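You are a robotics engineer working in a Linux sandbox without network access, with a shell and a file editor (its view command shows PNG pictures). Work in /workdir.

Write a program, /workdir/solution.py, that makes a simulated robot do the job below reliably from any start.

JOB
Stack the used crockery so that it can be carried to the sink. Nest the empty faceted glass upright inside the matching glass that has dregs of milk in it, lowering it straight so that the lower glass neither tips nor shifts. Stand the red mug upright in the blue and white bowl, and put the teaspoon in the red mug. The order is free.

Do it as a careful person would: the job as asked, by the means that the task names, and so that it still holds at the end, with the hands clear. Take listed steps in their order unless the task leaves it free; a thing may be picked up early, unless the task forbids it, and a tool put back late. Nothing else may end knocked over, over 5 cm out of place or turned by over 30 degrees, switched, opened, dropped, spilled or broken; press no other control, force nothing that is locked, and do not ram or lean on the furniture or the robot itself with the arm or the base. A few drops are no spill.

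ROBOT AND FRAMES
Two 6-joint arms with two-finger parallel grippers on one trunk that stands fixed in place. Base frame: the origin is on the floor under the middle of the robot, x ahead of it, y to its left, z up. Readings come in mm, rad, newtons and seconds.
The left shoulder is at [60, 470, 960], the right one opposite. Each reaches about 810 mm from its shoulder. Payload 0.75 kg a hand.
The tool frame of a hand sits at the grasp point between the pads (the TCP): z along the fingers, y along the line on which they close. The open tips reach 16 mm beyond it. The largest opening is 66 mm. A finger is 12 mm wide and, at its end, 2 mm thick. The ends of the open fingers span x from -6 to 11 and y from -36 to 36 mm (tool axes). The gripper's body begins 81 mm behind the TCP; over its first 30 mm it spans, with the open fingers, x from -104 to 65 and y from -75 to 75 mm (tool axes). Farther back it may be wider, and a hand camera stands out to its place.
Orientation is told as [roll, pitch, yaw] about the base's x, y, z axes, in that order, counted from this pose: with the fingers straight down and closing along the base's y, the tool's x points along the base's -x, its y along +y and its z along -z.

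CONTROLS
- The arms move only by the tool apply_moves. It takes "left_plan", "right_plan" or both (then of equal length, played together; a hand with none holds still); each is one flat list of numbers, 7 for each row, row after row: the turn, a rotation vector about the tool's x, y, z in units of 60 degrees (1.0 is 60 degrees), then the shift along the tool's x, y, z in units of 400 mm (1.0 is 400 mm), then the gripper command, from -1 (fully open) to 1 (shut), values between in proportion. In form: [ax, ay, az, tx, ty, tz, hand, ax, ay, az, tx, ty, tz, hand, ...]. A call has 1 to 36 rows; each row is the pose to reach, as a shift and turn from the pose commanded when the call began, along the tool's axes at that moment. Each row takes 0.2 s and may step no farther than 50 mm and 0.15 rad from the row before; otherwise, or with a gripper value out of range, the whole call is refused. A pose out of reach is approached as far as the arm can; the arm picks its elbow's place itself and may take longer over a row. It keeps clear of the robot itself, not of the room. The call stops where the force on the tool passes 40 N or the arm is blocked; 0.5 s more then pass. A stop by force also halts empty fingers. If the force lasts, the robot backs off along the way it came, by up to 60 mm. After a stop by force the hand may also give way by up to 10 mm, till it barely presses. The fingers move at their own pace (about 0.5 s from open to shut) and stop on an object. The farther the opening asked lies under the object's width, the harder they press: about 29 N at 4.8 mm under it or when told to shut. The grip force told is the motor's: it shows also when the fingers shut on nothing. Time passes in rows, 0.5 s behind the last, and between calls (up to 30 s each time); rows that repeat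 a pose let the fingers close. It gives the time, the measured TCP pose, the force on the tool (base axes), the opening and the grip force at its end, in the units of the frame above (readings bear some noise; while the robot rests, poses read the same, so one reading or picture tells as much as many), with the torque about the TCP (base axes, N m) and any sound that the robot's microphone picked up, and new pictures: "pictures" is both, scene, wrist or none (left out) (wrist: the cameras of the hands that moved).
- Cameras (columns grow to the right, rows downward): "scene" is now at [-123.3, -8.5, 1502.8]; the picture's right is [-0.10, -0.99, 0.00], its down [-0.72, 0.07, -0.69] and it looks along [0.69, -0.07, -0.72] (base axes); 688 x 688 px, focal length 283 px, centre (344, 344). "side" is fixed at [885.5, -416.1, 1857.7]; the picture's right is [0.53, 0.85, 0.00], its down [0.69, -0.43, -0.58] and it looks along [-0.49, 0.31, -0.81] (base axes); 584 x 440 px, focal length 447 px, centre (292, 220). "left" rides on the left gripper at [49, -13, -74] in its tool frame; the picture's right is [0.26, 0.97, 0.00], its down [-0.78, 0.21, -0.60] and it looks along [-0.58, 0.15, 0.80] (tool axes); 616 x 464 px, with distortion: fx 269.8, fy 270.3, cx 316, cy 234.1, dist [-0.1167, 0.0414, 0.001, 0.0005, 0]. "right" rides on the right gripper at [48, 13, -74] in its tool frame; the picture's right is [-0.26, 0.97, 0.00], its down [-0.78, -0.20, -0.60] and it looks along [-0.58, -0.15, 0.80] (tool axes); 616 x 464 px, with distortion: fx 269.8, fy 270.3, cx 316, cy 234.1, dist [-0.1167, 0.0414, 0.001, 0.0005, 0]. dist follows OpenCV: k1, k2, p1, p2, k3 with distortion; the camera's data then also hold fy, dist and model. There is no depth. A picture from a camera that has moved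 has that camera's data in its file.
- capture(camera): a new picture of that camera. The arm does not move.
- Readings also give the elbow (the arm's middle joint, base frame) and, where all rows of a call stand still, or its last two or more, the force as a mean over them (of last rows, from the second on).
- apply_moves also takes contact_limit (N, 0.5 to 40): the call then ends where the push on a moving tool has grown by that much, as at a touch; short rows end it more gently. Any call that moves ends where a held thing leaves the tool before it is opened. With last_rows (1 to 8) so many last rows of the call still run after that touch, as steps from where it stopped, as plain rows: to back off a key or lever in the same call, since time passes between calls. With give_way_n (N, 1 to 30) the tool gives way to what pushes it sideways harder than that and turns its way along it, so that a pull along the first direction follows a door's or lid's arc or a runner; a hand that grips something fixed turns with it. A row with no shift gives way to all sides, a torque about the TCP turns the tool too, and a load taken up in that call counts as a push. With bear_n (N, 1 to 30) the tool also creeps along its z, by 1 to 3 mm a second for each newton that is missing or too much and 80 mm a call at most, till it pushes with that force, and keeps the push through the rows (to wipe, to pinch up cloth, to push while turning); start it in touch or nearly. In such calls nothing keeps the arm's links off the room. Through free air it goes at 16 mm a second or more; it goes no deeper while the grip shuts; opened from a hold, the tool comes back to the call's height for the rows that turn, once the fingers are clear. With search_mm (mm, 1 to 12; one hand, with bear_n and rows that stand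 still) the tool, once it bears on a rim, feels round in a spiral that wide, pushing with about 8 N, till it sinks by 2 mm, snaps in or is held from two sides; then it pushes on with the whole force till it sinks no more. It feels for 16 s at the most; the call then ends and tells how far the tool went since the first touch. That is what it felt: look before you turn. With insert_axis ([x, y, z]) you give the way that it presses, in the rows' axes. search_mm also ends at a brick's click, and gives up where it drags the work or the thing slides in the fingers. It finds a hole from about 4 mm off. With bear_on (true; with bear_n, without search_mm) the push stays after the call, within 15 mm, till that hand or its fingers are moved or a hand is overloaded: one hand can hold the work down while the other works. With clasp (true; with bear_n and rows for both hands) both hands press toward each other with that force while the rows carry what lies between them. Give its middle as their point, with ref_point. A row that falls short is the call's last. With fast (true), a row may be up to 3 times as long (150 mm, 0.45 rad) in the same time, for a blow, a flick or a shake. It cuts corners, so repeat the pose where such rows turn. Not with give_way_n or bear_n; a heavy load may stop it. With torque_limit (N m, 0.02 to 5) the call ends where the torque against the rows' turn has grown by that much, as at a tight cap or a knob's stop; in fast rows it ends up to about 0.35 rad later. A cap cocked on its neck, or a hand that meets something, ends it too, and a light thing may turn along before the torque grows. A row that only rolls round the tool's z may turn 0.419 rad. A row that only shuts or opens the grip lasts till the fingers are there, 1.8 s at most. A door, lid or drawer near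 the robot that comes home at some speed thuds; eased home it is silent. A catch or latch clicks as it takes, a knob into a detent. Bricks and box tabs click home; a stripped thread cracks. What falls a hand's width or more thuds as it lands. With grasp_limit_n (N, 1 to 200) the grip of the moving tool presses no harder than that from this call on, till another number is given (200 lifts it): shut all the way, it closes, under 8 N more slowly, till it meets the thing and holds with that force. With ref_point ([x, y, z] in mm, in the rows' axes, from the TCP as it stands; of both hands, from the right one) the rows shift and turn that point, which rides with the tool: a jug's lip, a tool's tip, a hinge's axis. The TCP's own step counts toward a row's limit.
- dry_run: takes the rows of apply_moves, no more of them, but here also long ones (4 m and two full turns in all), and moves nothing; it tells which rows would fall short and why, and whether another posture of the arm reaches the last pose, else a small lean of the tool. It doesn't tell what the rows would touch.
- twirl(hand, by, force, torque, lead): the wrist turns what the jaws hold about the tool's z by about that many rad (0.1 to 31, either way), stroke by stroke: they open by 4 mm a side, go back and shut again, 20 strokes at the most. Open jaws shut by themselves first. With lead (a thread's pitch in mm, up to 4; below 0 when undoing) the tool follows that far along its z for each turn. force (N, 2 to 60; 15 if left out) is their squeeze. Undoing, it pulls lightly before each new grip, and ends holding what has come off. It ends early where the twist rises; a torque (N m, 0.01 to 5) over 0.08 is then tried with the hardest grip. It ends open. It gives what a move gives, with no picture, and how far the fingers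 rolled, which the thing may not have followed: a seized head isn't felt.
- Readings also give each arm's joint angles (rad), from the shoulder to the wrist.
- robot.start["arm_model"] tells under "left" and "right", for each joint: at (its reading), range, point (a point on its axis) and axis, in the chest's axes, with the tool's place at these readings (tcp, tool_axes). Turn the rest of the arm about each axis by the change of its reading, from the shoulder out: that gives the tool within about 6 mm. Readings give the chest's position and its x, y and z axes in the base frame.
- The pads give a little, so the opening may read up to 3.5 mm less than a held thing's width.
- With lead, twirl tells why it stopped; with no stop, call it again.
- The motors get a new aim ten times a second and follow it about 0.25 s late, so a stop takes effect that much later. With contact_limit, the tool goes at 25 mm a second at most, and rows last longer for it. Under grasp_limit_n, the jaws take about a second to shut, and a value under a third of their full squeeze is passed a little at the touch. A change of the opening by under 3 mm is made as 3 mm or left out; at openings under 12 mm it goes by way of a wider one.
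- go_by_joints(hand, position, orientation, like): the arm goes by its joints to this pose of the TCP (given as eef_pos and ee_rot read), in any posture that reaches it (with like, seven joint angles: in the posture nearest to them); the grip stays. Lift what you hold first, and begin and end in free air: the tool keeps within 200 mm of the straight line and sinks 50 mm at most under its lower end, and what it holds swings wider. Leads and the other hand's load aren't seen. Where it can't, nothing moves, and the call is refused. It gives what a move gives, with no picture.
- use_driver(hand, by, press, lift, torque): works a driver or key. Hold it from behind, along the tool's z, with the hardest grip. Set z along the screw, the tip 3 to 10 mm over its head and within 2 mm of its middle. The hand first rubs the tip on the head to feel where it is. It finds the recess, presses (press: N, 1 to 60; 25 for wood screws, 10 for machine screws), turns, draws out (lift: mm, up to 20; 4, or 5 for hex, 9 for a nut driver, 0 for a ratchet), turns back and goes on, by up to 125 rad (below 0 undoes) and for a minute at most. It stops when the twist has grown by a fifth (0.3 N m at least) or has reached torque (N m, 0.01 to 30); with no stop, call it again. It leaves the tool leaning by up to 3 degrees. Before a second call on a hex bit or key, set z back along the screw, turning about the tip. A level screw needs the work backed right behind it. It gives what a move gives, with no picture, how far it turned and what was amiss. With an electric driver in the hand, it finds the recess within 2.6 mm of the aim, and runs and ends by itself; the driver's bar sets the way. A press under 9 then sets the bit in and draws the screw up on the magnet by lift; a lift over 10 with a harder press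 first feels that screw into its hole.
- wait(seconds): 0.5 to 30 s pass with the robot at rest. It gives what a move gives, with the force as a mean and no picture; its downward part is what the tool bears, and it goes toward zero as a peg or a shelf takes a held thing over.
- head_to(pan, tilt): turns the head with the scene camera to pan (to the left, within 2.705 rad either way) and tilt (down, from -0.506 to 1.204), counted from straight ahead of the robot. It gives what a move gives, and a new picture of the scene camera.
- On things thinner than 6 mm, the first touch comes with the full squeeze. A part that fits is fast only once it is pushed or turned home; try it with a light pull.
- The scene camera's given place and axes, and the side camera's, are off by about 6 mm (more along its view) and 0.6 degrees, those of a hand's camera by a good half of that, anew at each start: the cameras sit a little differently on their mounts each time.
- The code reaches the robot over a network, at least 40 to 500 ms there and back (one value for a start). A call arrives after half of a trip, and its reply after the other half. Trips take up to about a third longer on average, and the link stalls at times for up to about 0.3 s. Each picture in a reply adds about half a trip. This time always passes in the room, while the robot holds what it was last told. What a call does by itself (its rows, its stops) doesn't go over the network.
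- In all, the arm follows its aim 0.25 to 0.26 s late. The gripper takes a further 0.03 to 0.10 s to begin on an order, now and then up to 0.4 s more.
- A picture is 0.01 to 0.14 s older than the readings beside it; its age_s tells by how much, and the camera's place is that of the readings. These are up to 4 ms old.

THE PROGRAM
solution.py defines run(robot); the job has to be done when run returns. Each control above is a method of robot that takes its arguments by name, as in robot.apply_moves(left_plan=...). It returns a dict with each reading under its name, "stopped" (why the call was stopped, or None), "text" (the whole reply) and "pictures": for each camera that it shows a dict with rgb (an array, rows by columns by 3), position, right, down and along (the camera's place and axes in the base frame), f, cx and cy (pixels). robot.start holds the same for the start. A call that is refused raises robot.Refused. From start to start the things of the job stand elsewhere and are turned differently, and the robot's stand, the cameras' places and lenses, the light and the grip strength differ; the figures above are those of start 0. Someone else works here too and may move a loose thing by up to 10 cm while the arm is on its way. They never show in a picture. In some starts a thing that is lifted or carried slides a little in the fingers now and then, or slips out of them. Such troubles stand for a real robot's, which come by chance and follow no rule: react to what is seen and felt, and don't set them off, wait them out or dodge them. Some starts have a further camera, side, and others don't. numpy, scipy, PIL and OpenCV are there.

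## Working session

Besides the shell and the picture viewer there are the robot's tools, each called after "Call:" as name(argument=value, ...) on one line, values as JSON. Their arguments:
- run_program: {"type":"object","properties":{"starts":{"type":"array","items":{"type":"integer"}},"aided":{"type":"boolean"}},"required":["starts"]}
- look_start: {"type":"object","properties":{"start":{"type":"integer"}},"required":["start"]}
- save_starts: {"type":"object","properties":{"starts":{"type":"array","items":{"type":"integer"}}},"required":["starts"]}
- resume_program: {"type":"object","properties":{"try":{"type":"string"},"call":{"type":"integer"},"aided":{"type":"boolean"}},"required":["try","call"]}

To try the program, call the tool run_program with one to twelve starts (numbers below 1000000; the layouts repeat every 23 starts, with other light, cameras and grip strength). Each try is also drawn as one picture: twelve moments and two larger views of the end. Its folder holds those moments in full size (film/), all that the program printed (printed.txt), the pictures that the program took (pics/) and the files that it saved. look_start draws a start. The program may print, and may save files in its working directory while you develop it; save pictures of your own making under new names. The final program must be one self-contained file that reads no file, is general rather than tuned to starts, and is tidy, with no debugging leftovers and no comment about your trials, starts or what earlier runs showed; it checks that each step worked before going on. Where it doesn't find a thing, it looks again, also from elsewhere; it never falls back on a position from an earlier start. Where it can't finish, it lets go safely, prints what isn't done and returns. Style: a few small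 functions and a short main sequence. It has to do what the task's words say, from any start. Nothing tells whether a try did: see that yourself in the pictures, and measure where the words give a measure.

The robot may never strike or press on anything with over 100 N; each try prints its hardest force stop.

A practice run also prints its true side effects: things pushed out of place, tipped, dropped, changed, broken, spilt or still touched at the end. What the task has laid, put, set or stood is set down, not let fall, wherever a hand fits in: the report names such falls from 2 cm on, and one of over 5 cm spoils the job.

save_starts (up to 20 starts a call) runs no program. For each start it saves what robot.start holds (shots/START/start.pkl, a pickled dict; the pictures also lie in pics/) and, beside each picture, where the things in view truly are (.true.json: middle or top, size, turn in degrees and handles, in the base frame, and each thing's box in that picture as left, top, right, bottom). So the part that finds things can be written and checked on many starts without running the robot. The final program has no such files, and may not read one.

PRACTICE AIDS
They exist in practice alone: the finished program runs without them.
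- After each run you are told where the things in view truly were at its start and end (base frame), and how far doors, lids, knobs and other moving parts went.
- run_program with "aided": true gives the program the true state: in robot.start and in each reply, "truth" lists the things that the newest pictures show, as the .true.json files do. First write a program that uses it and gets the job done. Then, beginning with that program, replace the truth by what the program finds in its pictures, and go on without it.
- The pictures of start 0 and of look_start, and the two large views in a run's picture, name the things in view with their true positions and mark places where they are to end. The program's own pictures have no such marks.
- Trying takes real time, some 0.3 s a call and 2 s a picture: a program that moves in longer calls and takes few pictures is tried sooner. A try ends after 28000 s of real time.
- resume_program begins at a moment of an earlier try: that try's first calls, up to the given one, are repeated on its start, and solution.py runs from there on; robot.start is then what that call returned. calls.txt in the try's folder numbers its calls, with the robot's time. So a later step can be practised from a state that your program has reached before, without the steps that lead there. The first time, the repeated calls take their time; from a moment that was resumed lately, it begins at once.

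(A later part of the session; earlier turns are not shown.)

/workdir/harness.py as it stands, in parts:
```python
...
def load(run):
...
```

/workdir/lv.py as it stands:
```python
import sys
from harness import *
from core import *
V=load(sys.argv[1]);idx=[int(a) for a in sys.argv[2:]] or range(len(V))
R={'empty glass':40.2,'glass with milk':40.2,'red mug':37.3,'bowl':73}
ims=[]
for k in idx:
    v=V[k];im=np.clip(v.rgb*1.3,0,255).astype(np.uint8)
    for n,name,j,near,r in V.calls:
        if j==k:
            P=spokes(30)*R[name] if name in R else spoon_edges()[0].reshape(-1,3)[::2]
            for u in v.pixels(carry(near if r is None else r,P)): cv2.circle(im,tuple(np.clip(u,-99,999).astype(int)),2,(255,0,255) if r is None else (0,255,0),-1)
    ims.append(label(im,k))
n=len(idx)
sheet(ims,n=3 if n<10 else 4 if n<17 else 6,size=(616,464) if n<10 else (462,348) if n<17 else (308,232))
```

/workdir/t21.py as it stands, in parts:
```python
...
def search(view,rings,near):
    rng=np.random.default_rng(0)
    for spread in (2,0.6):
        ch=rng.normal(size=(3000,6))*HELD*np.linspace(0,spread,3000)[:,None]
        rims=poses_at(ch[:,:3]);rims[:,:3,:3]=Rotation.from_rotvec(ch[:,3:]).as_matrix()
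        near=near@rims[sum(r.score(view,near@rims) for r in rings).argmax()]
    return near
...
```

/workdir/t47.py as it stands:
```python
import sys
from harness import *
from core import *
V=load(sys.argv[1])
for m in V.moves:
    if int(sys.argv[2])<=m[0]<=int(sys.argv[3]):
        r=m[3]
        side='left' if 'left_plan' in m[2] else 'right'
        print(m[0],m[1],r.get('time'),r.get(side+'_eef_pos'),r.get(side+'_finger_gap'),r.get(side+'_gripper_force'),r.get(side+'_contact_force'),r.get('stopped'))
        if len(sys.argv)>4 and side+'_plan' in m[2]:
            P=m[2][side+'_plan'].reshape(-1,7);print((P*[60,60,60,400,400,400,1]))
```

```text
truly, at the end (base frame, mm): faceted glass middle [470.0, -352.0, 994.0], turned -145.0 degrees; faceted glass middle [470.0, -352.0, 965.0], turned 140.0 degrees; mug middle [384.0, 254.0, 980.0], turned -85.0 degrees; cereal bowl middle [383.0, 267.0, 954.0], turned -5.0 degrees; teaspoon middle [391.0, 254.0, 1003.0], turned 115.0 degrees; black probe middle [595.0, 428.0, 926.0], turned -90.0 degrees; red probe middle [620.0, 428.0, 926.0], turned -90.0 degrees; hob screw middle [640.0, -510.0, 928.0], turned -90.0 degrees; black test lead middle [634.0, 585.0, 923.0]; red test lead middle [658.0, 545.0, 923.0]; hob screw middle [636.0, -600.0, 923.0], turned -87.0 degrees
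truly, parts that move: multimeter dial turns from -90 (shut) to 90 (open) degrees: 0 at the start, 0 to 0 on the way, 0 at the end; tool drawer slides from 0 (shut) to 420 (open) mm: 0 at the start, 0 to 0 on the way, 0 at the end; crockery door turns from 0 (shut) to 100 (open) degrees: 0 at the start, 0 to 0 on the way, 0 at the end
-0.5] 4:3.0/6 .. 1:0.4/5
  let go 8.2 [463.1  -0.6 923.5] yaw 0 tilt 0.4
 v40 c185 red mug: a=0.96 [ 377.6  273.  1031.5] yaw 0 tilt 1.4 d [-0.3  0.3  3.2] | err [-4.8  0.1  4. ] true yaw -85.0 tilt 2
 v41 c187 red mug: a=0.88 [ 378.5  272.3 1028.3] yaw 0 tilt 1.4 d [ 0.9 -0.7 -3.2] | err [-3.9 -0.6  0.8] true yaw -85.0 tilt 2
  located red mug [ 378.5  272.3 1028.3] yaw -84 tilt 1.4 | err [-3.9 -0.6  0.8] true yaw -85.0 tilt 2
  IS_IN v41 teaspoon False 0.88 [463.   0. 920.] yaw 0 tilt 0.0 False
 v42 c189 teaspoon: a=0.81 [463.2  -0.3 920. ] yaw -1 tilt 0.0 d [ 2.2 -4.3  0. ] | err [ 1.2 -0.3  0. ] true yaw -1.0 tilt 0
 v43 c191 teaspoon: a=0.86 [461.9  -0.4 920. ] yaw -0 tilt 0.0 d [-1.3 -0.1  0. ] | err [-0.1 -0.4  0. ] true yaw -1.0 tilt 0
  located teaspoon [461.9  -0.4 920. ] yaw -0 tilt 0.0 | err [-0.1 -0.4  0. ] true yaw -1.0 tilt 0
PLAN t408 teaspoon left tilt -30 [-1.1  0.7  1.   0.5  1.2 -1.3]  [ 0.5  0.3 -0.4 -1.2  1.6  3.4] [ 0.  -0.2 -0.8] 48
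 v44 c193 teaspoon: a=0.85 [461.   -0.6 920. ] yaw -0 tilt 0.0 d [-0.9 -0.2  0. ] | err [-1.  -0.6  0. ] true yaw -1.0 tilt 0
 v45 c195 teaspoon: a=0.80 [461.7  -0.4 920. ] yaw -0 tilt 0.0 d [0.7 0.2 0. ] | err [-0.3 -0.4  0. ] true yaw -1.0 tilt 0
   lower c207 left 9.1 gap 27.6 off [0.7 0.9] 32:30.3/7 .. 13:10.8/5 10:9.2/7 7:9.0/14 4:9.0/16 1:8.9/17 10:9.1/1
 v46 c210 HELD teaspoon: a=0.97 [461.4   0.3 936. ] yaw -0 tilt 0.4 hold [-35.2  -0.2  42.5] chg [ 1.1 -0.2 -0.6  0.   0.   0. ] | err [-1.6  0.3  0. ] true yaw -1.0 tilt 1
 v41 c210 red mug: a=0.90 [ 378.5  272.4 1028.5] yaw -84 tilt 1.8 d [-0.   0.1  0.2] | err [-3.9 -0.5  1. ] true yaw -85.0 tilt 2
  carried c212 t450 lowest 130 off [-0.3 -1.1] [-0.3 -0.3  1.7 -0.5  1.1 -2.4]
 v47 c213 HELD teaspoon: a=1.00 [ 387.1  255.5 1119.4] yaw 120 tilt 74.0 hold [-35.4   0.2  42.6] chg [-0.2  0.5  0.1  0.   0.   0. ] | err [ 0.1 -5.5  4.4] true yaw 118.0 tilt 75
  MOVED? v47 red mug False sum 0.0 seen 0 at [-6 -6]
   lower c234 left -1.3 gap 8.2 off [-1.7  0.8] 106:98.6/8 .. 9:11.4/7 6:10.2/7 3:7.9/7 -0:4.7/7 -3:1.6/7 -6:-1.3/7
  let go 8.2 [ 387.4  257.  1006.1] yaw 117 tilt 75.1
 v48 c241 red mug: a=0.96 [ 377.1  273.4 1030.1] yaw -84 tilt 1.0 d [-1.4  1.   1.7] | err [-5.3  0.5  2.6] true yaw -85.0 tilt 2
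  IS_IN v48 teaspoon True 0.96 [ 387.9  256.7 1004.3] yaw 120 tilt 74.0 [('facet', 470, -352, 994, 1), ('facet', 470, -352, 965, 0), ('mug', 384, 254, 980, 2), ('cerea', 383, 267, 954, 0), ('teasp', 391, 254, 1003, 68)]
END t 501.2 calls 242 real 576

start 64: the program ran to its end; ended at 341 s after 187 calls; force stops 0; side effects: none; picture: runs/015_start64/film.png
truly, at the start (base frame, mm): faceted glass middle [448.0, -80.0, 965.0], turned 31.0 degrees; faceted glass middle [428.0, -293.0, 965.0], turned 76.0 degrees; mug middle [450.0, 84.0, 967.0], turned -108.0 degrees; cereal bowl middle [379.0, 368.0, 954.0], turned -52.0 degrees; teaspoon middle [310.0, 110.0, 927.0], turned -73.0 degrees; black probe middle [545.0, 428.0, 926.0], turned -90.0 degrees; red probe middle [570.0, 428.0, 926.0], turned -90.0 degrees; hob screw middle [590.0, -510.0, 928.0], turned -90.0 degrees; black test lead middle [584.0, 585.0, 923.0]; hob screw middle [586.0, -600.0, 923.0], turned -87.0 degrees; red test lead middle [608.0, 545.0, 923.0]; blanking cap middle [620.0, -380.0, 944.0], turned -90.0 degrees; hob screw middle [612.0, -568.0, 923.0], turned 47.0 degrees; plug fuse middle [619.0, 405.0, 923.0], turned -82.0 degrees; gas union middle [620.0, -380.0, 935.0], turned -90.0 degrees; cross-head screwdriver middle [550.0, -170.0, 934.0], turned 86.0 degrees
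truly, at the end (base frame, mm): faceted glass middle [428.0, -293.0, 992.0], turned 25.0 degrees; faceted glass middle [428.0, -293.0, 965.0], turned 76.0 degrees; mug middle [377.0, 356.0, 981.0], turned -102.0 degrees; cereal bowl middle [379.0, 368.0, 954.0], turned -52.0 degrees; teaspoon middle [392.0, 392.0, 1004.0], turned -114.0 degrees; black probe middle [545.0, 428.0, 926.0], turned -90.0 degrees; red probe middle [570.0, 428.0, 926.0], turned -90.0 degrees; hob screw middle [590.0, -510.0, 928.0], turned -90.0 degrees; black test lead middle [584.0, 585.0, 923.0]; red test lead middle [608.0, 545.0, 923.0]; hob screw middle [586.0, -600.0, 923.0], turned -87.0 degrees; plug fuse middle [619.0, 405.0, 923.0], turned -82.0 degrees; blanking cap middle [620.0, -380.0, 944.0], turned -90.0 degrees; hob screw middle [612.0, -568.0, 923.0], turned 47.0 degrees; gas union middle [620.0, -380.0, 935.0], turned -90.0 degrees; cross-head screwdriver middle [550.0, -170.0, 934.0], turned 86.0 degrees
truly, parts that move: tool drawer slides from 0 (shut) to 420 (open) mm: 0 at the start, 0 to 0 on the way, 0 at the end
79, 368, 954, 0), ('teasp', 310, 110, 927, 0)]
 v30 c132 red mug: a=0.99 [ 377.2  373.7 1032. ] yaw 0 tilt 2.1 d [ 0.1 -0.1  1.9] | err [-3.7 -0.9  3.5] true yaw -102.0 tilt 3
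 v31 c134 red mug: a=0.98 [ 378.3  373.6 1030.1] yaw 0 tilt 2.7 d [ 1.  -0.1 -1.9] | err [-2.7 -1.   1.6] true yaw -102.0 tilt 3
  located red mug [ 378.3  373.6 1030.1] yaw -104 tilt 2.7 | err [-2.7 -1.   1.6] true yaw -102.0 tilt 3
  IS_IN v31 teaspoon False 0.98 [300.5 102.5 920. ] yaw -70 tilt 0.0 False
 v32 c136 teaspoon: a=0.90 [309.5 108.9 920. ] yaw -72 tilt 0.0 d [-1.  -0.6  0. ] | err [-0.5 -1.1  0. ] true yaw -73.0 tilt 0
 v33 c138 teaspoon: a=0.92 [310.1 109.3 920. ] yaw -73 tilt 0.0 d [0.6 0.4 0. ] | err [ 0.1 -0.7  0. ] true yaw -73.0 tilt 0
  located teaspoon [310.1 109.3 920. ] yaw -73 tilt 0.0 | err [ 0.1 -0.7  0. ] true yaw -73.0 tilt 0
PLAN t259 teaspoon left tilt -25 [-0.8 -0.1  2.1 -0.3  0.7  0.6]  [ 0.6  0.4 -0.7 -1.1  1.5  2.1] [-0.8 -0.2  1.1] 53
 v34 c140 teaspoon: a=0.85 [309.  111.7 920. ] yaw -72 tilt 0.0 d [-1.   2.3  0. ] | err [-1.   1.7  0. ] true yaw -73.0 tilt 0
 v35 c142 teaspoon: a=0.78 [309.4 109.2 920. ] yaw -72 tilt 0.0 d [ 0.4 -2.5  0. ] | err [-0.6 -0.8  0. ] true yaw -73.0 tilt 0
   lower c154 left 7.9 gap 27.4 off [ 0.2 -0.2] 28:31.7/7 .. 8:10.6/7 5:8.1/6 2:7.8/16 -1:7.8/20 -4:7.8/26 5:7.9/4
 v36 c157 HELD teaspoon: a=0.95 [309.5 108.3 932.3] yaw -73 tilt 0.5 hold [-40.5  -0.2  38.8] chg [-1.4 -0.2  0.6  0.   0.   0. ] | err [-0.5 -2.7  0.3] true yaw -73.0 tilt 1
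 v31 c157 red mug: a=0.98 [ 377.4  373.9 1029.9] yaw -104 tilt 2.7 d [-0.8  0.3 -0.2] | err [-3.5 -0.7  1.4] true yaw -102.0 tilt 3
  carried c158 t299 lowest 130 off [-2.6 -4.4] [-0.7 -0.1  1.5  0.9  1.8  1.5]
 v37 c159 HELD teaspoon: a=1.00 [ 385.3  383.4 1119.9] yaw -122 tilt 73.4 hold [-39.8  -0.2  38.5] chg [ 0.7  0.  -0.3  0.   0.   0. ] | err [0.3 4.4 4.9] true yaw -123.0 tilt 74
  MOVED? v37 red mug False sum -7.5 seen 10 at [-4 -2]
   lower c180 left 0.2 gap 7.9 off [-0.7  2.3] 105:97.7/6 .. 12:13.1/4 9:10.5/5 6:8.2/5 3:4.8/5 0:3.5/5 -3:0.2/6
  let go 7.9 [ 388.3  388.6 1008.9] yaw -114 tilt 73.4
 v38 c186 red mug: a=0.97 [ 376.9  373.9 1030.7] yaw -104 tilt 2.1 d [-0.5  0.   0.8] | err [-4.  -0.7  2.2] true yaw -102.0 tilt 3
  IS_IN v38 teaspoon True 0.97 [ 387.8  387.6 1005.8] yaw -120 tilt 74.0 [('facet', 428, -293, 992, 1), ('facet', 428, -293, 965, 0), ('mug', 377, 356, 981, 3), ('cerea', 379, 368, 954, 0), ('teasp', 392, 392, 1004, 67)]
END t 341.4 calls 187 real 429

start 65: the program ran to its end; ended at 398 s after 238 calls; force stops 0; side effects: bistro glass was pushed out of place; picture: runs/015_start65/film.png
truly, at the start (base frame, mm): faceted glass middle [481.0, -97.0, 965.0], turned 87.0 degrees; faceted glass middle [542.0, -288.0, 965.0], turned 174.0 degrees; mug middle [540.0, 36.0, 967.0], turned 36.0 degrees; cereal bowl middle [503.0, 323.0, 954.0], turned -169.0 degrees; teaspoon middle [436.0, 160.0, 927.0], turned 173.0 degrees
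truly, at the end (base frame, mm): faceted glass middle [569.0, -370.0, 998.0], turned 31.0 degrees; faceted glass middle [569.0, -370.0, 965.0], turned 175.0 degrees; mug middle [502.0, 336.0, 980.0], turned 93.0 degrees; cereal bowl middle [503.0, 323.0, 954.0], turned -169.0 degrees; teaspoon middle [514.0, 336.0, 1004.0], turned -112.0 degrees; black probe middle [645.0, 478.0, 926.0], turned -90.0 degrees; red probe middle [670.0, 478.0, 926.0], turned -90.0 degrees
truly, parts that move: tool drawer slides from 0 (shut) to 420 (open) mm: 0 at the start, 0 to 0 on the way, 0 at the end
336, 980, 3), ('cerea', 503, 323, 954, 0), ('teasp', 436, 160, 927, 0)]
 v34 c182 red mug: a=0.96 [ 498.6  317.  1029.4] yaw -0 tilt 5.8 d [ 0.7 -0.5 -0.5] | err [-4.4 -0.   1.9] true yaw 93.0 tilt 3
 v35 c184 red mug: a=0.87 [ 499.4  317.  1028.6] yaw -0 tilt 4.0 d [ 0.8 -0.  -0.8] | err [-3.6 -0.   1.1] true yaw 93.0 tilt 3
  located red mug [ 499.4  317.  1028.6] yaw 96 tilt 4.0 | err [-3.6 -0.   1.1] true yaw 93.0 tilt 3
  IS_IN v35 teaspoon False 0.87 [432.7 158.5 920. ] yaw 170 tilt 0.0 False
 v36 c186 teaspoon: a=0.96 [437. 160. 920.] yaw 173 tilt 0.0 d [-4.2 -2.5  0. ] | err [1. 0. 0.] true yaw 173.0 tilt 0
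 v37 c188 teaspoon: a=0.93 [435.4 160.4 920. ] yaw 173 tilt 0.0 d [-1.6  0.4  0. ] | err [-0.6  0.4  0. ] true yaw 173.0 tilt 0
  located teaspoon [435.4 160.4 920. ] yaw 173 tilt 0.0 | err [-0.6  0.4  0. ] true yaw 173.0 tilt 0
PLAN t318 teaspoon left tilt 0 [-0.6  0.6  1.  -0.   1.5  2.6]  [ 0.  -0.4  0.4 -0.  -0.   0.3] [-0.7 -0.1  0.2] 29
 v38 c190 teaspoon: a=0.94 [434.5 159.9 920. ] yaw 173 tilt 0.0 d [-0.9 -0.5  0. ] | err [-1.5 -0.1  0. ] true yaw 173.0 tilt 0
 v39 c192 teaspoon: a=0.95 [433.9 160.4 920. ] yaw 173 tilt 0.0 d [-0.6  0.4  0. ] | err [-2.1  0.4  0. ] true yaw 173.0 tilt 0
   lower c204 left 8.8 gap 27.5 off [-1.1 -0.8] 26:31.5/4 .. 8:12.3/6 5:8.8/8 2:8.8/14 -1:8.6/16 -4:8.7/18 5:8.8/-2
 v40 c207 HELD teaspoon: a=1.00 [432.4 161.8 937. ] yaw 173 tilt 0.4 hold [-44.   -1.   16.8] chg [ 0.5 -1.   0.   0.   0.   0. ] | err [-2.6  1.8 -0. ] true yaw 173.0 tilt 1
 v35 c207 red mug: a=0.87 [ 498.7  316.5 1028.5] yaw 96 tilt 4.1 d [-0.7 -0.5 -0.1] | err [-4.3 -0.6  1. ] true yaw 93.0 tilt 3
  carried c209 t356 lowest 129 off [ 0.4 -0.8] [-0.7  0.4  1.2  1.3  1.7  1.5]
 v41 c210 HELD teaspoon: a=1.00 [ 511.4  331.7 1118.8] yaw -120 tilt 73.3 hold [-43.2   0.2  16.8] chg [0.8 1.2 0.  0.  0.  0. ] | err [0.4 3.7 5.8] true yaw -119.0 tilt 77
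  MOVED? v41 red mug False sum -19.2 seen 24 at [1 1]
   lower c231 left -0.3 gap 8.2 off [ 0.6 -0.7] 106:96.5/5 .. 10:15.4/6 7:10.5/5 4:7.7/4 1:4.1/5 -2:2.4/5 -5:-0.3/6
  let go 8.2 [ 511.3  331.5 1007.1] yaw -115 tilt 73.8
 v42 c237 red mug: a=0.83 [ 498.2  316.7 1030.1] yaw 96 tilt 3.2 d [-0.5  0.2  1.5] | err [-4.8 -0.3  2.6] true yaw 93.0 tilt 3
  IS_IN v42 teaspoon True 0.83 [ 509.8  332.9 1004.5] yaw -120 tilt 74.0 [('facet', 569, -370, 998, 1), ('facet', 569, -370, 965, 0), ('mug', 502, 336, 980, 3), ('cerea', 503, 323, 954, 0), ('teasp', 514, 336, 1004, 70)]
END t 398.3 calls 238 real 543

start 67: the program ran to its end; ended at 397 s after 181 calls; force stops 0; side effects: none; picture: runs/015_start67/film.png
truly, at the start (base frame, mm): faceted glass middle [417.0, -47.0, 965.0], turned 74.0 degrees; faceted glass middle [483.0, -412.0, 965.0], turned 68.0 degrees; mug middle [510.0, 131.0, 967.0], turned -84.0 degrees; cereal bowl middle [477.0, 338.0, 954.0], turned 9.0 degrees; teaspoon middle [402.0, 157.0, 927.0], turned 81.0 degrees; black probe middle [645.0, 478.0, 926.0], turned -90.0 degrees; red probe middle [670.0, 478.0, 926.0], turned -90.0 degrees
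truly, at the end (base frame, mm): faceted glass middle [482.0, -412.0, 999.0], turned 29.0 degrees; faceted glass middle [482.0, -412.0, 965.0], turned 68.0 degrees; mug middle [482.0, 326.0, 980.0], turned -69.0 degrees; cereal bowl middle [478.0, 338.0, 954.0], turned 9.0 degrees; teaspoon middle [473.0, 323.0, 1002.0], turned 82.0 degrees; black probe middle [645.0, 478.0, 926.0], turned -90.0 degrees
truly, parts that move: tool drawer slides from 0 (shut) to 420 (open) mm: 0 at the start, 0 to 0 on the way, 0 at the end
, 157, 927, 0)]
 v24 c120 red mug: a=0.93 [ 470.3  343.6 1030.2] yaw -0 tilt 3.3 d [-0.1 -0.3  1.7] | err [-4.8 -0.1  2.7] true yaw -69.0 tilt 3
 v25 c122 red mug: a=0.92 [ 471.6  343.3 1028.5] yaw -0 tilt 2.7 d [ 1.3 -0.4 -1.7] | err [-3.6 -0.5  1. ] true yaw -69.0 tilt 3
  located red mug [ 471.6  343.3 1028.5] yaw -72 tilt 2.7 | err [-3.6 -0.5  1. ] true yaw -69.0 tilt 3
  IS_IN v25 teaspoon False 0.92 [401.8 157.9 920. ] yaw 80 tilt 0.0 False
 v26 c124 teaspoon: a=0.95 [399.2 157.5 920. ] yaw 80 tilt 0.0 d [-0.7 -1.3  0. ] | err [-2.8  0.5  0. ] true yaw 81.0 tilt 0
 v27 c126 teaspoon: a=0.85 [398.9 157.6 920. ] yaw 80 tilt 0.0 d [-0.2  0.   0. ] | err [-3.1  0.6  0. ] true yaw 81.0 tilt 0
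  located teaspoon [398.9 157.6 920. ] yaw 80 tilt 0.0 | err [-3.1  0.6  0. ] true yaw 81.0 tilt 0
PLAN t283 teaspoon left tilt -20 [-0.9  0.7  1.   0.2  1.7 -2.3]  [-1.7  0.3 -0.4  4.   0.9 -0.5] [-0.5 -0.5  1. ] 33
 v28 c128 teaspoon: a=0.95 [399.6 157.2 920. ] yaw 81 tilt 0.0 d [ 0.7 -0.4  0. ] | err [-2.4  0.2  0. ] true yaw 81.0 tilt 0
 v29 c130 teaspoon: a=0.84 [398.9 157.3 920. ] yaw 81 tilt 0.0 d [-0.7  0.1  0. ] | err [-3.1  0.3  0. ] true yaw 81.0 tilt 0
   settle c134 off [-0.5  1.6  3.1 -0.1 -0.1  0. ]
   lower c147 left 8.4 gap 28.1 off [-0.6 -0. ] 46:31.8/4 .. 11:11.5/5 8:8.4/7 5:8.3/14 2:8.3/17 -1:8.3/19 8:8.4/0
 v30 c150 HELD teaspoon: a=0.99 [398.4 159.6 933.2] yaw 81 tilt 1.6 hold [-42.3   0.2  35. ] chg [-1.4  0.2  0.5  0.  -0.   0. ] | err [-3.6  1.6 -1.8] true yaw 80.0 tilt 1
 v25 c150 red mug: a=0.94 [ 472.1  343.2 1028.9] yaw -72 tilt 2.4 d [ 0.5 -0.1  0.4] | err [-3.1 -0.5  1.4] true yaw -69.0 tilt 3
  carried c152 t340 lowest 131 off [-0.1  0.8] [ 0.1  0.2  1.2 -1.   1.7 -1.7]
 v31 c153 HELD teaspoon: a=1.00 [ 473.5  326.4 1121.1] yaw 89 tilt 73.9 hold [-41.8   0.5  34.8] chg [ 0.5  0.2 -0.2  0.  -0.   0. ] | err [-1.5 -6.6  4.1] true yaw 85.0 tilt 73
  MOVED? v31 red mug False sum -8.1 seen 11 at [3 3]
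   lower c174 left 1.4 gap 7.9 off [-3.2 -0.4] 124:99.5/6 .. 26:12.8/4 23:9.6/4 20:7.2/4 17:5.8/4 14:3.2/5 11:1.4/6
  let go 7.9 [ 472.5  325.7 1009.1] yaw 84 tilt 73.7
 v32 c180 red mug: a=0.87 [ 471.6  343.3 1029.2] yaw -72 tilt 2.6 d [-0.5  0.1  0.2] | err [-3.6 -0.4  1.7] true yaw -69.0 tilt 3
  IS_IN v32 teaspoon True 0.87 [ 473.9  325.8 1004.8] yaw 90 tilt 74.0 [('facet', 482, -412, 999, 1), ('facet', 482, -412, 965, 0), ('mug', 482, 326, 980, 3), ('cerea', 478, 338, 954, 0), ('teasp', 473, 323, 1002, 65)]
END t 396.4 calls 181 real 451
```

```bash
cd /workdir; sed -n 6,48p runs/015_start65/printed.txt | cut -c1-210; for s in 48 50 51 52 55 56 57 60 63 64 65 67; do echo "== $s $(grep -E "Trouble|STOP|SOUND|Not done|Error" runs/015_start$s/printed.txt | cut -c1-130)"; done
```

```text
calib left 3 [ 0.2  0.1 -0.6 -0.2  1.5  0.6] [-2.8 -1.2  2.5]
calib right 3 [-2.   0.1 -0.1  4.7 -1.3  0.7] [ 2.   3.  -1.8]
 v6 c18 glass with milk: a=0.63 [ 546.2 -289.2 1010. ] yaw -0 tilt 0.0 d [ 0.2 -0.4  0. ] | err [ 4.2 -1.2  0. ] true yaw 174.0 tilt 0
 v7 c20 glass with milk: a=0.73 [ 548.1 -287.9 1010. ] yaw 0 tilt 0.0 d [ 1.9  1.3 -0. ] | err [6.1 0.1 0. ] true yaw 174.0 tilt 0
  located glass with milk [ 548.1 -287.9 1010. ] yaw 0 tilt 0.0 | err [6.1 0.1 0. ] true yaw 174.0 tilt 0
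  IS_IN v7 empty glass False 0.28 [ 474.3  -98.3 1010. ] yaw 0 tilt 0.0 False
 v8 c22 empty glass: a=0.46 [ 486.7  -97.1 1010. ] yaw -0 tilt 0.0 d [-0.1  0.7  0. ] | err [ 5.7 -0.1  0. ] true yaw 87.0 tilt 0
 v9 c24 empty glass: a=0.72 [ 489.1  -94.9 1010. ] yaw -0 tilt 0.0 d [2.4 2.1 0. ] | err [8.1 2.1 0. ] true yaw 87.0 tilt 0
  located empty glass [ 489.1  -94.9 1010. ] yaw -0 tilt 0.0 | err [8.1 2.1 0. ] true yaw 87.0 tilt 0
PLAN t57 empty glass right tilt 20 [0.7 0.4 1.2 0.1 1.3 2.5]  [-2.1  0.6 -1.1  4.8 -0.7 -0.3] [ 0.1  0.2 -1.4] 14
 v10 c26 empty glass: a=0.97 [ 488.2  -94.6 1008.8] yaw -0 tilt 0.0 d [-0.8  0.3 -1.2] | err [ 7.2  2.4 -1.2] true yaw 87.0 tilt 0
 v11 c28 empty glass: a=0.97 [ 488.4  -94.7 1008.7] yaw -0 tilt 0.0 d [ 0.2 -0.1 -0. ] | err [ 7.4  2.3 -1.3] true yaw 87.0 tilt 0
   settle c32 off [-1.6 -2.2  1.1 -0.2  0.2 -0. ]
   lower c42 left -0.1 gap 27.9 off [-0.1 -0.2] 35:25.0/7 .. 17:13.1/6 14:11.4/7 11:7.4/6 8:4.4/6 5:3.5/6 2:-0.1/6
 v12 c45 HELD empty glass: a=0.82 [ 486.   -97.9 1024.9] yaw -1 tilt 1.5 hold [ 5.2 39.2 -2.9] chg [-1.4 -1.2 -3.3  0.1  1.2  0.6] | err [7.  1.1 0.9] true yaw 84.0 tilt 1
 v7 c45 glass with milk: a=0.68 [ 547.9 -287.  1010. ] yaw 0 tilt 0.0 d [-0.2  0.9  0. ] | err [5.9 1.  0. ] true yaw 174.0 tilt 0
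  carried c46 t91 lowest 110 off [1.1 0.9] [0.4 0.3 1.  0.1 1.5 2.7]
 v13 c47 HELD empty glass: a=0.62 [ 549.7 -284.2 1128.4] yaw -29 tilt 4.0 hold [ 9.4 38.4 -9.5] chg [ 4.2 -0.8 -6.6  0.2  3.7 -0.5] | err [ 7.7 -4.2 28.4] true yaw 49.0 tilt 9
  carried c48 t94 lowest 112 off [-0.3  2.6] [0.4 0.4 0.9 0.  1.6 2.8]
 v14 c49 HELD empty glass: a=0.55 [ 547.9 -284.4 1120.8] yaw -30 tilt 0.5 hold [ 9.4 38.7 -8.3] chg [-0.1  0.2  1.2  0.   0.1  0. ] | err [11.9 -0.4 27.8] true yaw 48.0 tilt 8
  MOVED? v14 glass with milk False sum -2.6 seen 90 at [-4 -6]
   lower c66 left 9.3 gap 3.1 off [-0.5 -2.9] 93:87.5/13 .. 31:20.4/6 26:15.3/5 23:11.6/4 20:10.2/5 17:9.7/7 21:9.3/-10
  let go 3.1 [ 547.3 -290.  1035.4] yaw -30 tilt 0.5
 v15 c72 glass with milk: a=0.67 [ 538.1 -296.1 1010. ] yaw 0 tilt 0.0 d [-9.9 -9.1 -0. ] | err [ 5.1 -0.1  0. ] true yaw 46.0 tilt 0
  IS_IN v15 empty glass False 0.46 [ 547.9 -287.  1037. ] yaw -30 tilt 0.0 False
 v16 c74 glass with milk: a=0.53 [ 575.5 -370.4 1010. ] yaw -0 tilt 0.0 d [-0.6  0.2  0. ] | err [ 4.5 -0.4  0. ] true yaw 175.0 tilt 0
 v17 c76 glass with milk: a=0.69 [ 574.9 -370.2 1010. ] yaw -0 tilt 0.0 d [-0.6  0.2 -0. ] | err [ 3.9 -0.2  0. ] true yaw 175.0 tilt 0
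  located glass with milk [ 574.9 -370.2 1010. ] yaw -0 tilt 0.0 | err [ 3.9 -0.2  0. ] true yaw 175.0 tilt 0
  IS_IN v17 empty glass False 0.43 [ 547.9 -287.  1037. ] yaw -30 tilt 0.0 False
 v18 c78 empty glass: a=0.63 [ 538.  -296.1 1010. ] yaw -0 tilt 0.0 d [ 16.6   8.4 -27. ] | err [ 5.  -0.1  0. ] true yaw 46.0 tilt 0
 v19 c80 empty glass: a=0.70 [ 536.9 -295.1 1010. ] yaw 0 tilt 0.0 d [-1.1  1.   0. ] | err [3.9 0.9 0. ] true yaw 46.0 tilt 0
  located empty glass [ 536.9 -295.1 1010. ] yaw 0 tilt 0.0 | err [3.9 0.9 0. ] true yaw 46.0 tilt 0
PLAN t142 empty glass right tilt 20 [0.3 0.2 1.5 0.2 1.2 2.3]  [-2.  -0.  -0.2  4.7 -1.1 -0.1] [-0.2 -0.2 -1.3] 35
 v20 c82 empty glass: a=0.96 [ 538.  -295.7 1008.1] yaw -0 tilt 0.0 d [ 1.2 -0.6 -1.9] | err [ 5.   0.3 -1.9] true yaw 46.0 tilt 0
 v21 c84 empty glass: a=0.92 [ 537.6 -295.9 1008.5] yaw -0 tilt 0.0 d [-0.4 -0.2  0.4] | err [ 4.6  0.1 -1.5] true yaw 46.0 tilt 0
   lower c96 left -0.4 gap 27.9 off [-0.8  1. ] 16:21.5/7 .. 4:10.5/7 1:9.3/6 -2:7.9/6 -5:5.6/7 -8:2.4/7 -11:-0.4/7
 v22 c99 HELD empty glass: a=0.83 [ 533.4 -296.4 1020.7] yaw 1 tilt 1.2 hold [ 5.4 39.3 -2.1] chg [-1.3 -1.1 -2.3  0.3  1.1 -0.4] | err [ 4.4 -0.4  0.7] true yaw 46.0 tilt 1
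 v17 c99 glass with milk: a=0.69 [ 574.  -370.4 1010. ] yaw -0 tilt 0.0 d [-0.9 -0.2 -0. ] | err [ 3.  -0.4  0. ] true yaw 175.0 tilt 0
  carried c100 t173 lowest 112 off [-0.  -0.4] [0.2 0.3 1.  0.1 1.6 2.6]
 v23 c101 HELD empty glass: a=0.80 [ 573.8 -370.7 1122.5] yaw -15 tilt 0.2 hold [ 5.5 39.1 -2.7] chg [ 0.2 -0.2 -0.6 -0.1 -0.1  0.1] | err [2.8 0.3 1.5] true yaw 30.0 tilt 1
  MOVED? v23 glass with milk False sum -50.1 seen 89 at [ 2 -3]
   lower c116 left 18.6 gap 4.4 off [-3.1  0.3] 94:81.5/10 .. 39:26.7/5 33:21.1/5 28:18.7/5 24:18.6/8 20:18.2/8 28:18.6/-11
  let go 4.4 [ 571.  -369.9 1045.1] yaw -15 tilt 0.9
== 48 Trouble: the empty glass is no longer where it was.
== 50 Trouble: the red mug is no longer where it was.
== 51 
== 52 
== 55 
== 56 
== 57 
== 60 
== 63 
== 64 Trouble: the red mug is no longer where it was.
== 65 
== 67 
```

```bash
cd /workdir && python3 lv.py 015_start65 11 12 13 14 15 23; python3 - <<'E'
from harness import *
V=load('015_start65')
for k in (10,11,12,13,14,15): print(k,V.raw[k]['call'],[(t['centre'],t['tilt']) for t in V.raw[k]['truth'] if 'facet' in t['name']])
E
python3 t47.py 015_start65 44 70 | cut -c1-130
```

```text
10 26 [([481.0, -97.0, 965.0], 0), ([542.0, -288.0, 965.0], 0)]
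11 28 [([481.0, -97.0, 965.0], 0), ([542.0, -288.0, 965.0], 0)]
12 45 [([479.0, -99.0, 979.0], 1), ([542.0, -288.0, 965.0], 0)]
13 47 [([542.0, -280.0, 1055.0], 9), ([561.0, -340.0, 965.0], 0)]
14 49 [([536.0, -284.0, 1048.0], 8), ([561.0, -345.0, 965.0], 0)]
15 72 [([533.0, -296.0, 965.0], 0), ([571.0, -370.0, 965.0], 0)]
44 apply_moves 86.9 [441.0, -93.0, 1013.5] 4.4 32.8 [-6.1, -4.4, -11.9] None
45 capture None None None None None None
46 apply_moves 91.0 [513.6, -263.0, 1110.5] 3.4 32.6 [19.8, 11.1, 6.5] None
47 capture None None None None None None
48 apply_moves 93.5 [511.3, -263.6, 1105.5] 3.4 33.0 [-22.8, -9.6, -16.6] None
49 capture None None None None None None
50 apply_moves 95.0 [510.2, -264.7, 1102.6] 3.1 33.1 [22.5, 12.8, 13.1] None
51 apply_moves 96.1 [510.4, -264.8, 1095.9] 3.1 33.2 [-11.8, -2.9, -2.8] None
52 apply_moves 97.3 [511.1, -266.7, 1098.0] 3.1 32.9 [5.4, 4.6, -2.8] None
53 apply_moves 98.8 [511.0, -267.0, 1097.8] 3.1 33.1 [21.4, 11.4, 13.1] None
54 apply_moves 100.1 [511.0, -266.1, 1093.8] 3.1 33.2 [19.8, 10.9, 14.7] None
55 apply_moves 101.2 [512.1, -269.2, 1084.7] 3.1 33.6 [14.1, 6.0, 8.2] None
56 apply_moves 102.4 [512.7, -269.3, 1072.1] 3.1 32.9 [18.6, 8.5, 7.8] None
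57 apply_moves 103.5 [512.3, -268.9, 1061.3] 3.1 33.5 [20.2, 10.6, 6.9] None
58 apply_moves 104.7 [512.4, -268.1, 1052.3] 3.1 32.4 [21.9, 10.6, 7.1] None
59 apply_moves 105.9 [512.0, -268.4, 1045.0] 3.1 33.1 [22.9, 11.3, 6.9] None
60 apply_moves 107.0 [511.5, -267.3, 1039.7] 3.1 33.2 [20.4, 9.7, 8.1] None
61 apply_moves 108.2 [511.1, -268.1, 1030.8] 3.1 33.0 [20.3, 8.8, 6.0] None
62 apply_moves 109.3 [510.8, -268.6, 1025.7] 3.1 32.8 [19.9, 9.4, 4.6] None
63 apply_moves 110.5 [510.4, -268.7, 1022.0] 3.1 32.9 [19.6, 10.0, 3.7] None
64 apply_moves 111.6 [510.9, -268.4, 1020.6] 3.1 33.2 [18.6, 9.2, 5.2] None
65 apply_moves 112.8 [511.2, -268.3, 1020.1] 3.1 33.0 [19.8, 9.7, 6.6] None
66 apply_moves 113.5 [509.9, -269.0, 1019.7] 3.1 33.3 [-4.5, -1.1, -9.9] None
67 apply_moves 114.9 [509.8, -270.5, 1021.8] 27.9 0.0 [1.3, 0.7, -5.3] None
68 apply_moves 117.0 [510.5, -271.7, 1046.4] 27.9 0.0 [-20.1, -8.2, -10.1] None
69 apply_moves 118.8 [510.8, -273.2, 1090.2] 27.9 0.1 [-18.3, -9.2, -11.9] None
70 apply_moves 120.2 [511.0, -273.1, 1090.4] 66.0 0.0 [-11.8, -5.6, -6.3] None
```

View /workdir/v/a.png

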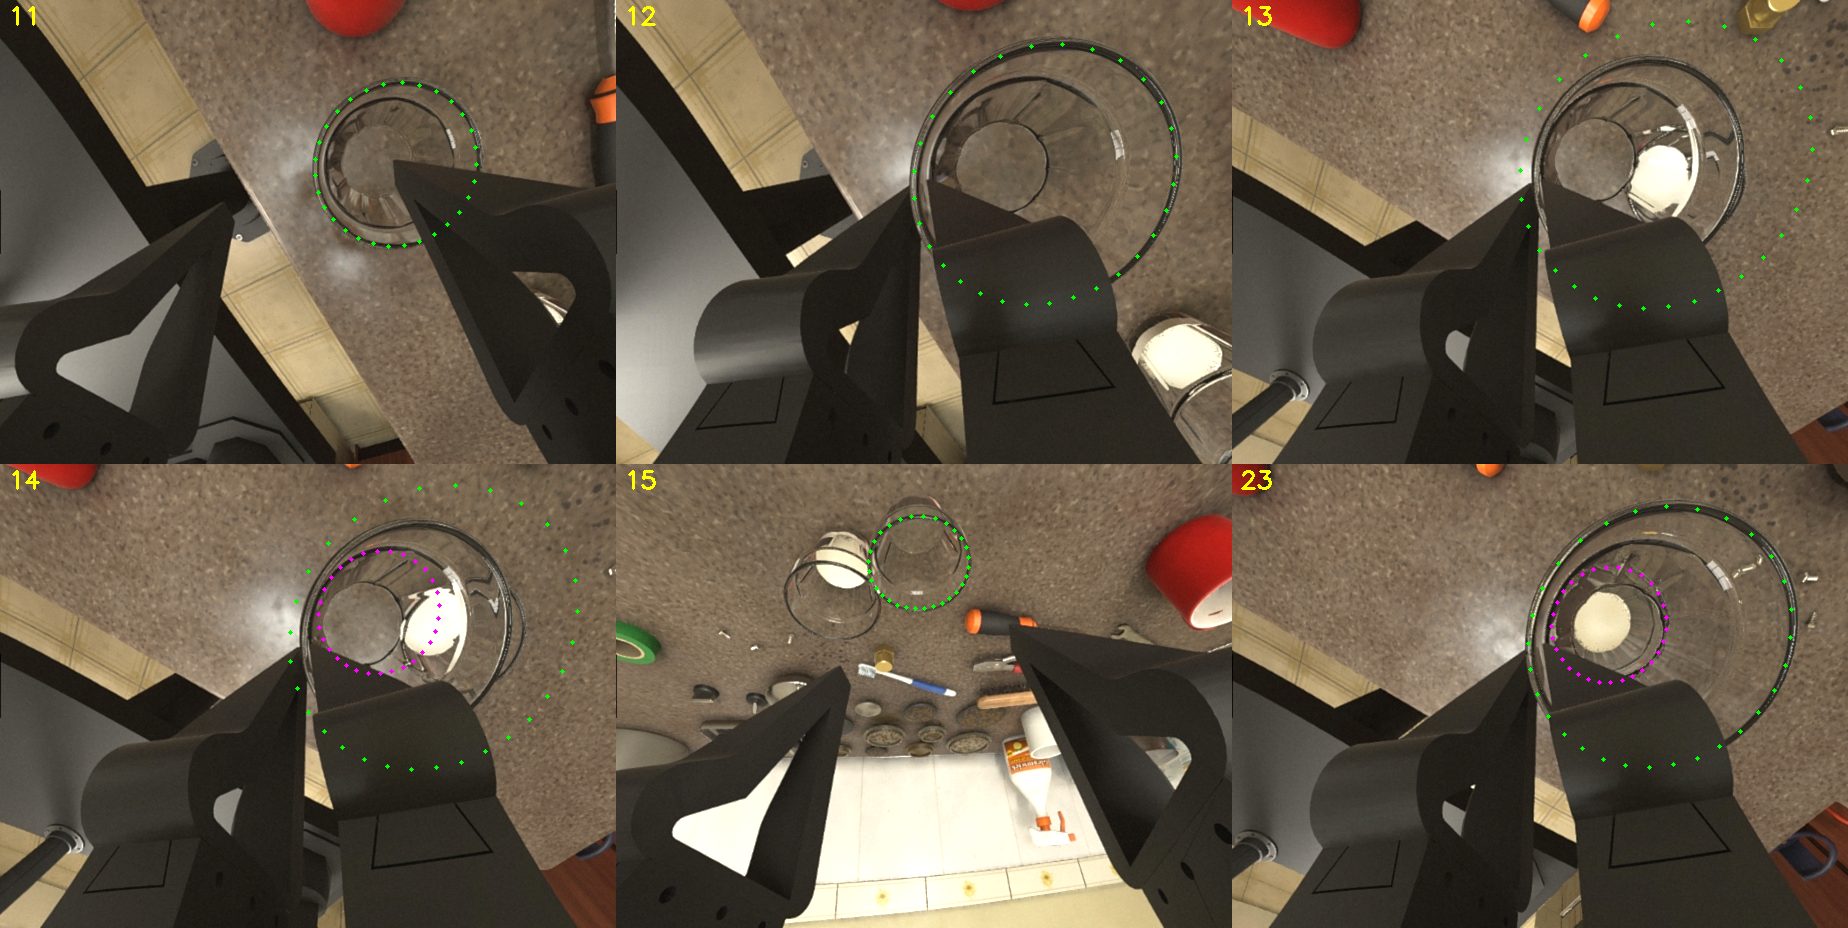

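```bash
cd /workdir; grep -H "HELD" runs/01[0-5]*/printed.txt | grep -v teaspoon | python3 -c "
import sys,re
for l in sys.stdin:
    m=re.search(r'err \[(.*?)\]',l);c=re.search(r'chg \[(.*?)\]',l)
    e=list(map(float,m.group(1).split())) if m else [0,0,0];c=list(map(float,c.group(1).split())) if c else [99]*6
    if abs(e[2])>5 or max(map(abs,c[:3]))>4.5: print(l.strip()[5:].replace('/printed.txt','')[:200])
"; grep -H "left the tool" runs/01[0-5]*/printed.txt | cut -c6-90; cat t38.py
```

```text
011_start20: v17 c53 HELD empty glass: a=0.98 [ 364.5 -196.8 1015.6] yaw -1 tilt 2.1 hold [ 3.6 42.1  4.8] chg [-1.7  1.7  5.8  1.4 -0.3  0.8] | err [17.5  0.2 -5.4] true yaw -137.0 tilt 1
012_start15: v13 c43 HELD empty glass: a=0.80 [ 596.3 -402.5 1114.3] yaw -31 tilt 4.8 hold [ 5.  38.1  4.4] chg [-2.1 -0.8  5.5  1.   4.9  0.9] | err [-6.7 -2.5  0.3] true yaw 89.0 tilt 5
012_start15: v31 c146 HELD red mug: a=1.00 [ 562.6  -10.6 1022.8] yaw 105 tilt 1.7 hold [  6.2 -37.7   9.8] chg [-2.1  0.4  4.8 -0.4  0.3 -1.5] | err [5.4 3.6 0.3] true yaw 106.0 tilt 7
013_start12: v21 c90 HELD red mug: a=0.97 [ 508.8   92.4 1019.5] yaw -88 tilt 0.9 hold [  4.8 -35.9  -0.4] chg [-5.2  2.2 -1.6 -0.7  1.   0.2] | err [-4.2  0.6 -1. ] true yaw -81.0 tilt 2
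013_start15: v12 c42 HELD empty glass: a=0.92 [ 508.8 -260.6 1018. ] yaw -0 tilt 2.5 hold [ 6.6 38.  -4.2] chg [-1.2 -2.4 -5.9 -2.7  1.7 -1.7] | err [-5.2 -0.6 -1. ] true yaw 119.0 tilt 2
013_start15: v37 c138 HELD red mug: a=1.00 [ 559.2   -6.4 1022.3] yaw 109 tilt 7.0 hold [  4.2 -37.    6.1] chg [-4.8  1.1  1.7  1.9  6.2 -5.7] | err [0.3 7.  1.8] true yaw 105.0 tilt 7
013_start3: v14 c48 HELD empty glass: a=0.78 [ 460.4 -275.5 1109. ] yaw -16 tilt 3.1 hold [ 2.1 37.8  9.8] chg [-2.7 -0.7 10.8  1.2  2.6  1.1] | err [-1.6 -2.5  1. ] true yaw 172.0 tilt 4
013_start8: v22 c95 HELD red mug: a=1.00 [ 408.5  -21.7 1021.6] yaw -92 tilt 0.8 hold [  4.6 -35.8  -1.5] chg [-5.1  2.3 -3.1 -1.   1.5  0.5] | err [1.5 0.6 0.1] true yaw -81.0 tilt 1
015_start63: v27 c113 HELD red mug: a=0.99 [ 507.2   93.  1023. ] yaw -78 tilt 3.8 hold [  5.1 -35.9   0.8] chg [-4.8  2.2 -0.6 -2.5  3.5  0.8] | err [ 1.1  1.9 -0.5] true yaw -72.0 tilt 5
015_start65: v13 c47 HELD empty glass: a=0.62 [ 549.7 -284.2 1128.4] yaw -29 tilt 4.0 hold [ 9.4 38.4 -9.5] chg [ 4.2 -0.8 -6.6  0.2  3.7 -0.5] | err [ 7.7 -4.2 28.4] true yaw 49.0 tilt 9
015_start65: v14 c49 HELD empty glass: a=0.55 [ 547.9 -284.4 1120.8] yaw -30 tilt 0.5 hold [ 9.4 38.7 -8.3] chg [-0.1  0.2  1.2  0.   0.1  0. ] | err [11.9 -0.4 27.8] true yaw 48.0 tilt 8
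010_start1/printed.txt:   STOP 73 stopped in row 7 (right hand): the held thing left 
011_start15/printed.txt:   STOP 161 stopped in row 7 (right hand): the held thing lef
011_start15/printed.txt:   STOP 403 stopped in row 10 (left hand): the held thing lef
011_start7/printed.txt:   STOP 49 stopped in row 13 (right hand): the held thing left
013_start1/printed.txt:   STOP 44 stopped in row 17 (right hand): the held thing left
013_start1/printed.txt:   STOP 333 stopped in row 8 (left hand): the held thing left 
013_start7/printed.txt:   STOP 60 stopped in row 6 (right hand): the held thing left 
013_start7/printed.txt:   STOP 157 stopped in row 14 (left hand): the held thing left
import sys
from harness import *
from core import *
ims=[]
mug=Vessel("red mug", (MUG_RIM,MUG_FLOOR), (95, 109), tint=RED, handle=True)
for run in ('012_start0','012_start15','012_start22','012_start20','012_start16','012_start7','011_start17','011_start0','011_start20','011_start22','010_start4','010_start1'):
    L=load(run)
    for n,c in enumerate([c for c in L.calls if c[0]=='held' and c[1]=='red mug'][:2]):
        k=c[2];v=L[k]
        h=mug.measure_held(v,v.tool,inv(v.tool)@c[3]);T=None if h is None else v.tool@h
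        tr=[t for t in v.truth if t['name']=='mug' and t['centre'][0]<700]
        print(run,k,'old',desc(c[4]),'new',desc(T),'true',tr and tr[0]['tilt'],None if T is None or not tr else carry(T,(19,0,-47.5))-tr[0]['centre'])
        if n or T is None: continue
        im=np.clip(v.rgb*1.2,0,255).astype(np.uint8)
        for P,col in ((spokes(40)*38.1,(0,255,0)),(spokes(40)*33.7-UP*84.5,(0,0,255))):
            for u in v.pixels(carry(T,P)): cv2.circle(im,tuple(np.clip(u,-99,999).astype(int)),1,col,-1)
        ims.append(label(im,f"{run} {k}"))
sheet(ims,n=4,size=(462,348))
```

```bash
cd /workdir && grep -h "MOVED?" runs/01[2-5]*/printed.txt | python3 -c "
import sys,re,collections
D=collections.defaultdict(list)
for l in sys.stdin:
    m=re.search(r'v\d+ (.*) (True|False) sum (\S+) seen (\d+) at \[(.*)\]',l)
    n=int(m.group(4));D[m.group(1)].append((round(0.2-float(m.group(3))/max(n,1),2),n,max(abs(int(x)) for x in m.group(5).split())))
for k,v in D.items(): print(k,sorted(v))
"
```

```text
glass with milk [(0.23, 90, 6), (0.36, 90, 5), (0.43, 90, 4), (0.51, 90, 6), (0.53, 90, 4), (0.54, 90, 4), (0.58, 90, 3), (0.58, 90, 4), (0.6, 90, 4), (0.61, 90, 2), (0.61, 90, 5), (0.62, 90, 5), (0.66, 90, 4), (0.66, 90, 5), (0.7, 82, 4), (0.7, 90, 3), (0.71, 77, 4), (0.74, 74, 3), (0.74, 90, 4), (0.75, 90, 5), (0.76, 89, 3), (0.78, 77, 4), (0.79, 90, 4), (0.82, 67, 4), (0.85, 70, 4), (0.85, 78, 4), (0.91, 37, 3)]
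bowl [(0.2, 0, 6), (0.2, 0, 6), (0.2, 0, 6), (0.2, 0, 6), (0.41, 11, 1), (0.5, 3, 1), (0.57, 4, 1), (0.57, 4, 6), (0.6, 1, 3), (0.63, 9, 1), (0.65, 2, 1), (0.7, 9, 1), (0.71, 11, 1), (0.73, 3, 1), (0.73, 7, 1), (0.86, 20, 2), (0.87, 3, 5), (0.88, 5, 5), (0.95, 11, 4), (0.99, 37, 2), (1.0, 2, 1), (1.0, 4, 4), (1.0, 5, 1), (1.0, 6, 5), (1.0, 13, 1), (1.0, 21, 0), (1.0, 28, 2)]
red mug [(0.2, 0, 6), (0.2, 0, 6), (0.2, 0, 6), (0.2, 0, 6), (0.2, 0, 6), (0.94, 11, 3), (0.94, 32, 0), (0.95, 10, 4), (0.95, 11, 3), (0.96, 13, 4), (0.98, 9, 2), (0.98, 13, 1), (0.98, 26, 1), (0.98, 30, 1), (1.0, 4, 6), (1.0, 10, 3), (1.0, 13, 1), (1.0, 13, 1), (1.0, 14, 2), (1.0, 16, 1), (1.0, 16, 2), (1.0, 19, 1), (1.0, 21, 0), (1.0, 21, 1), (1.0, 24, 1), (1.0, 24, 3)]
```

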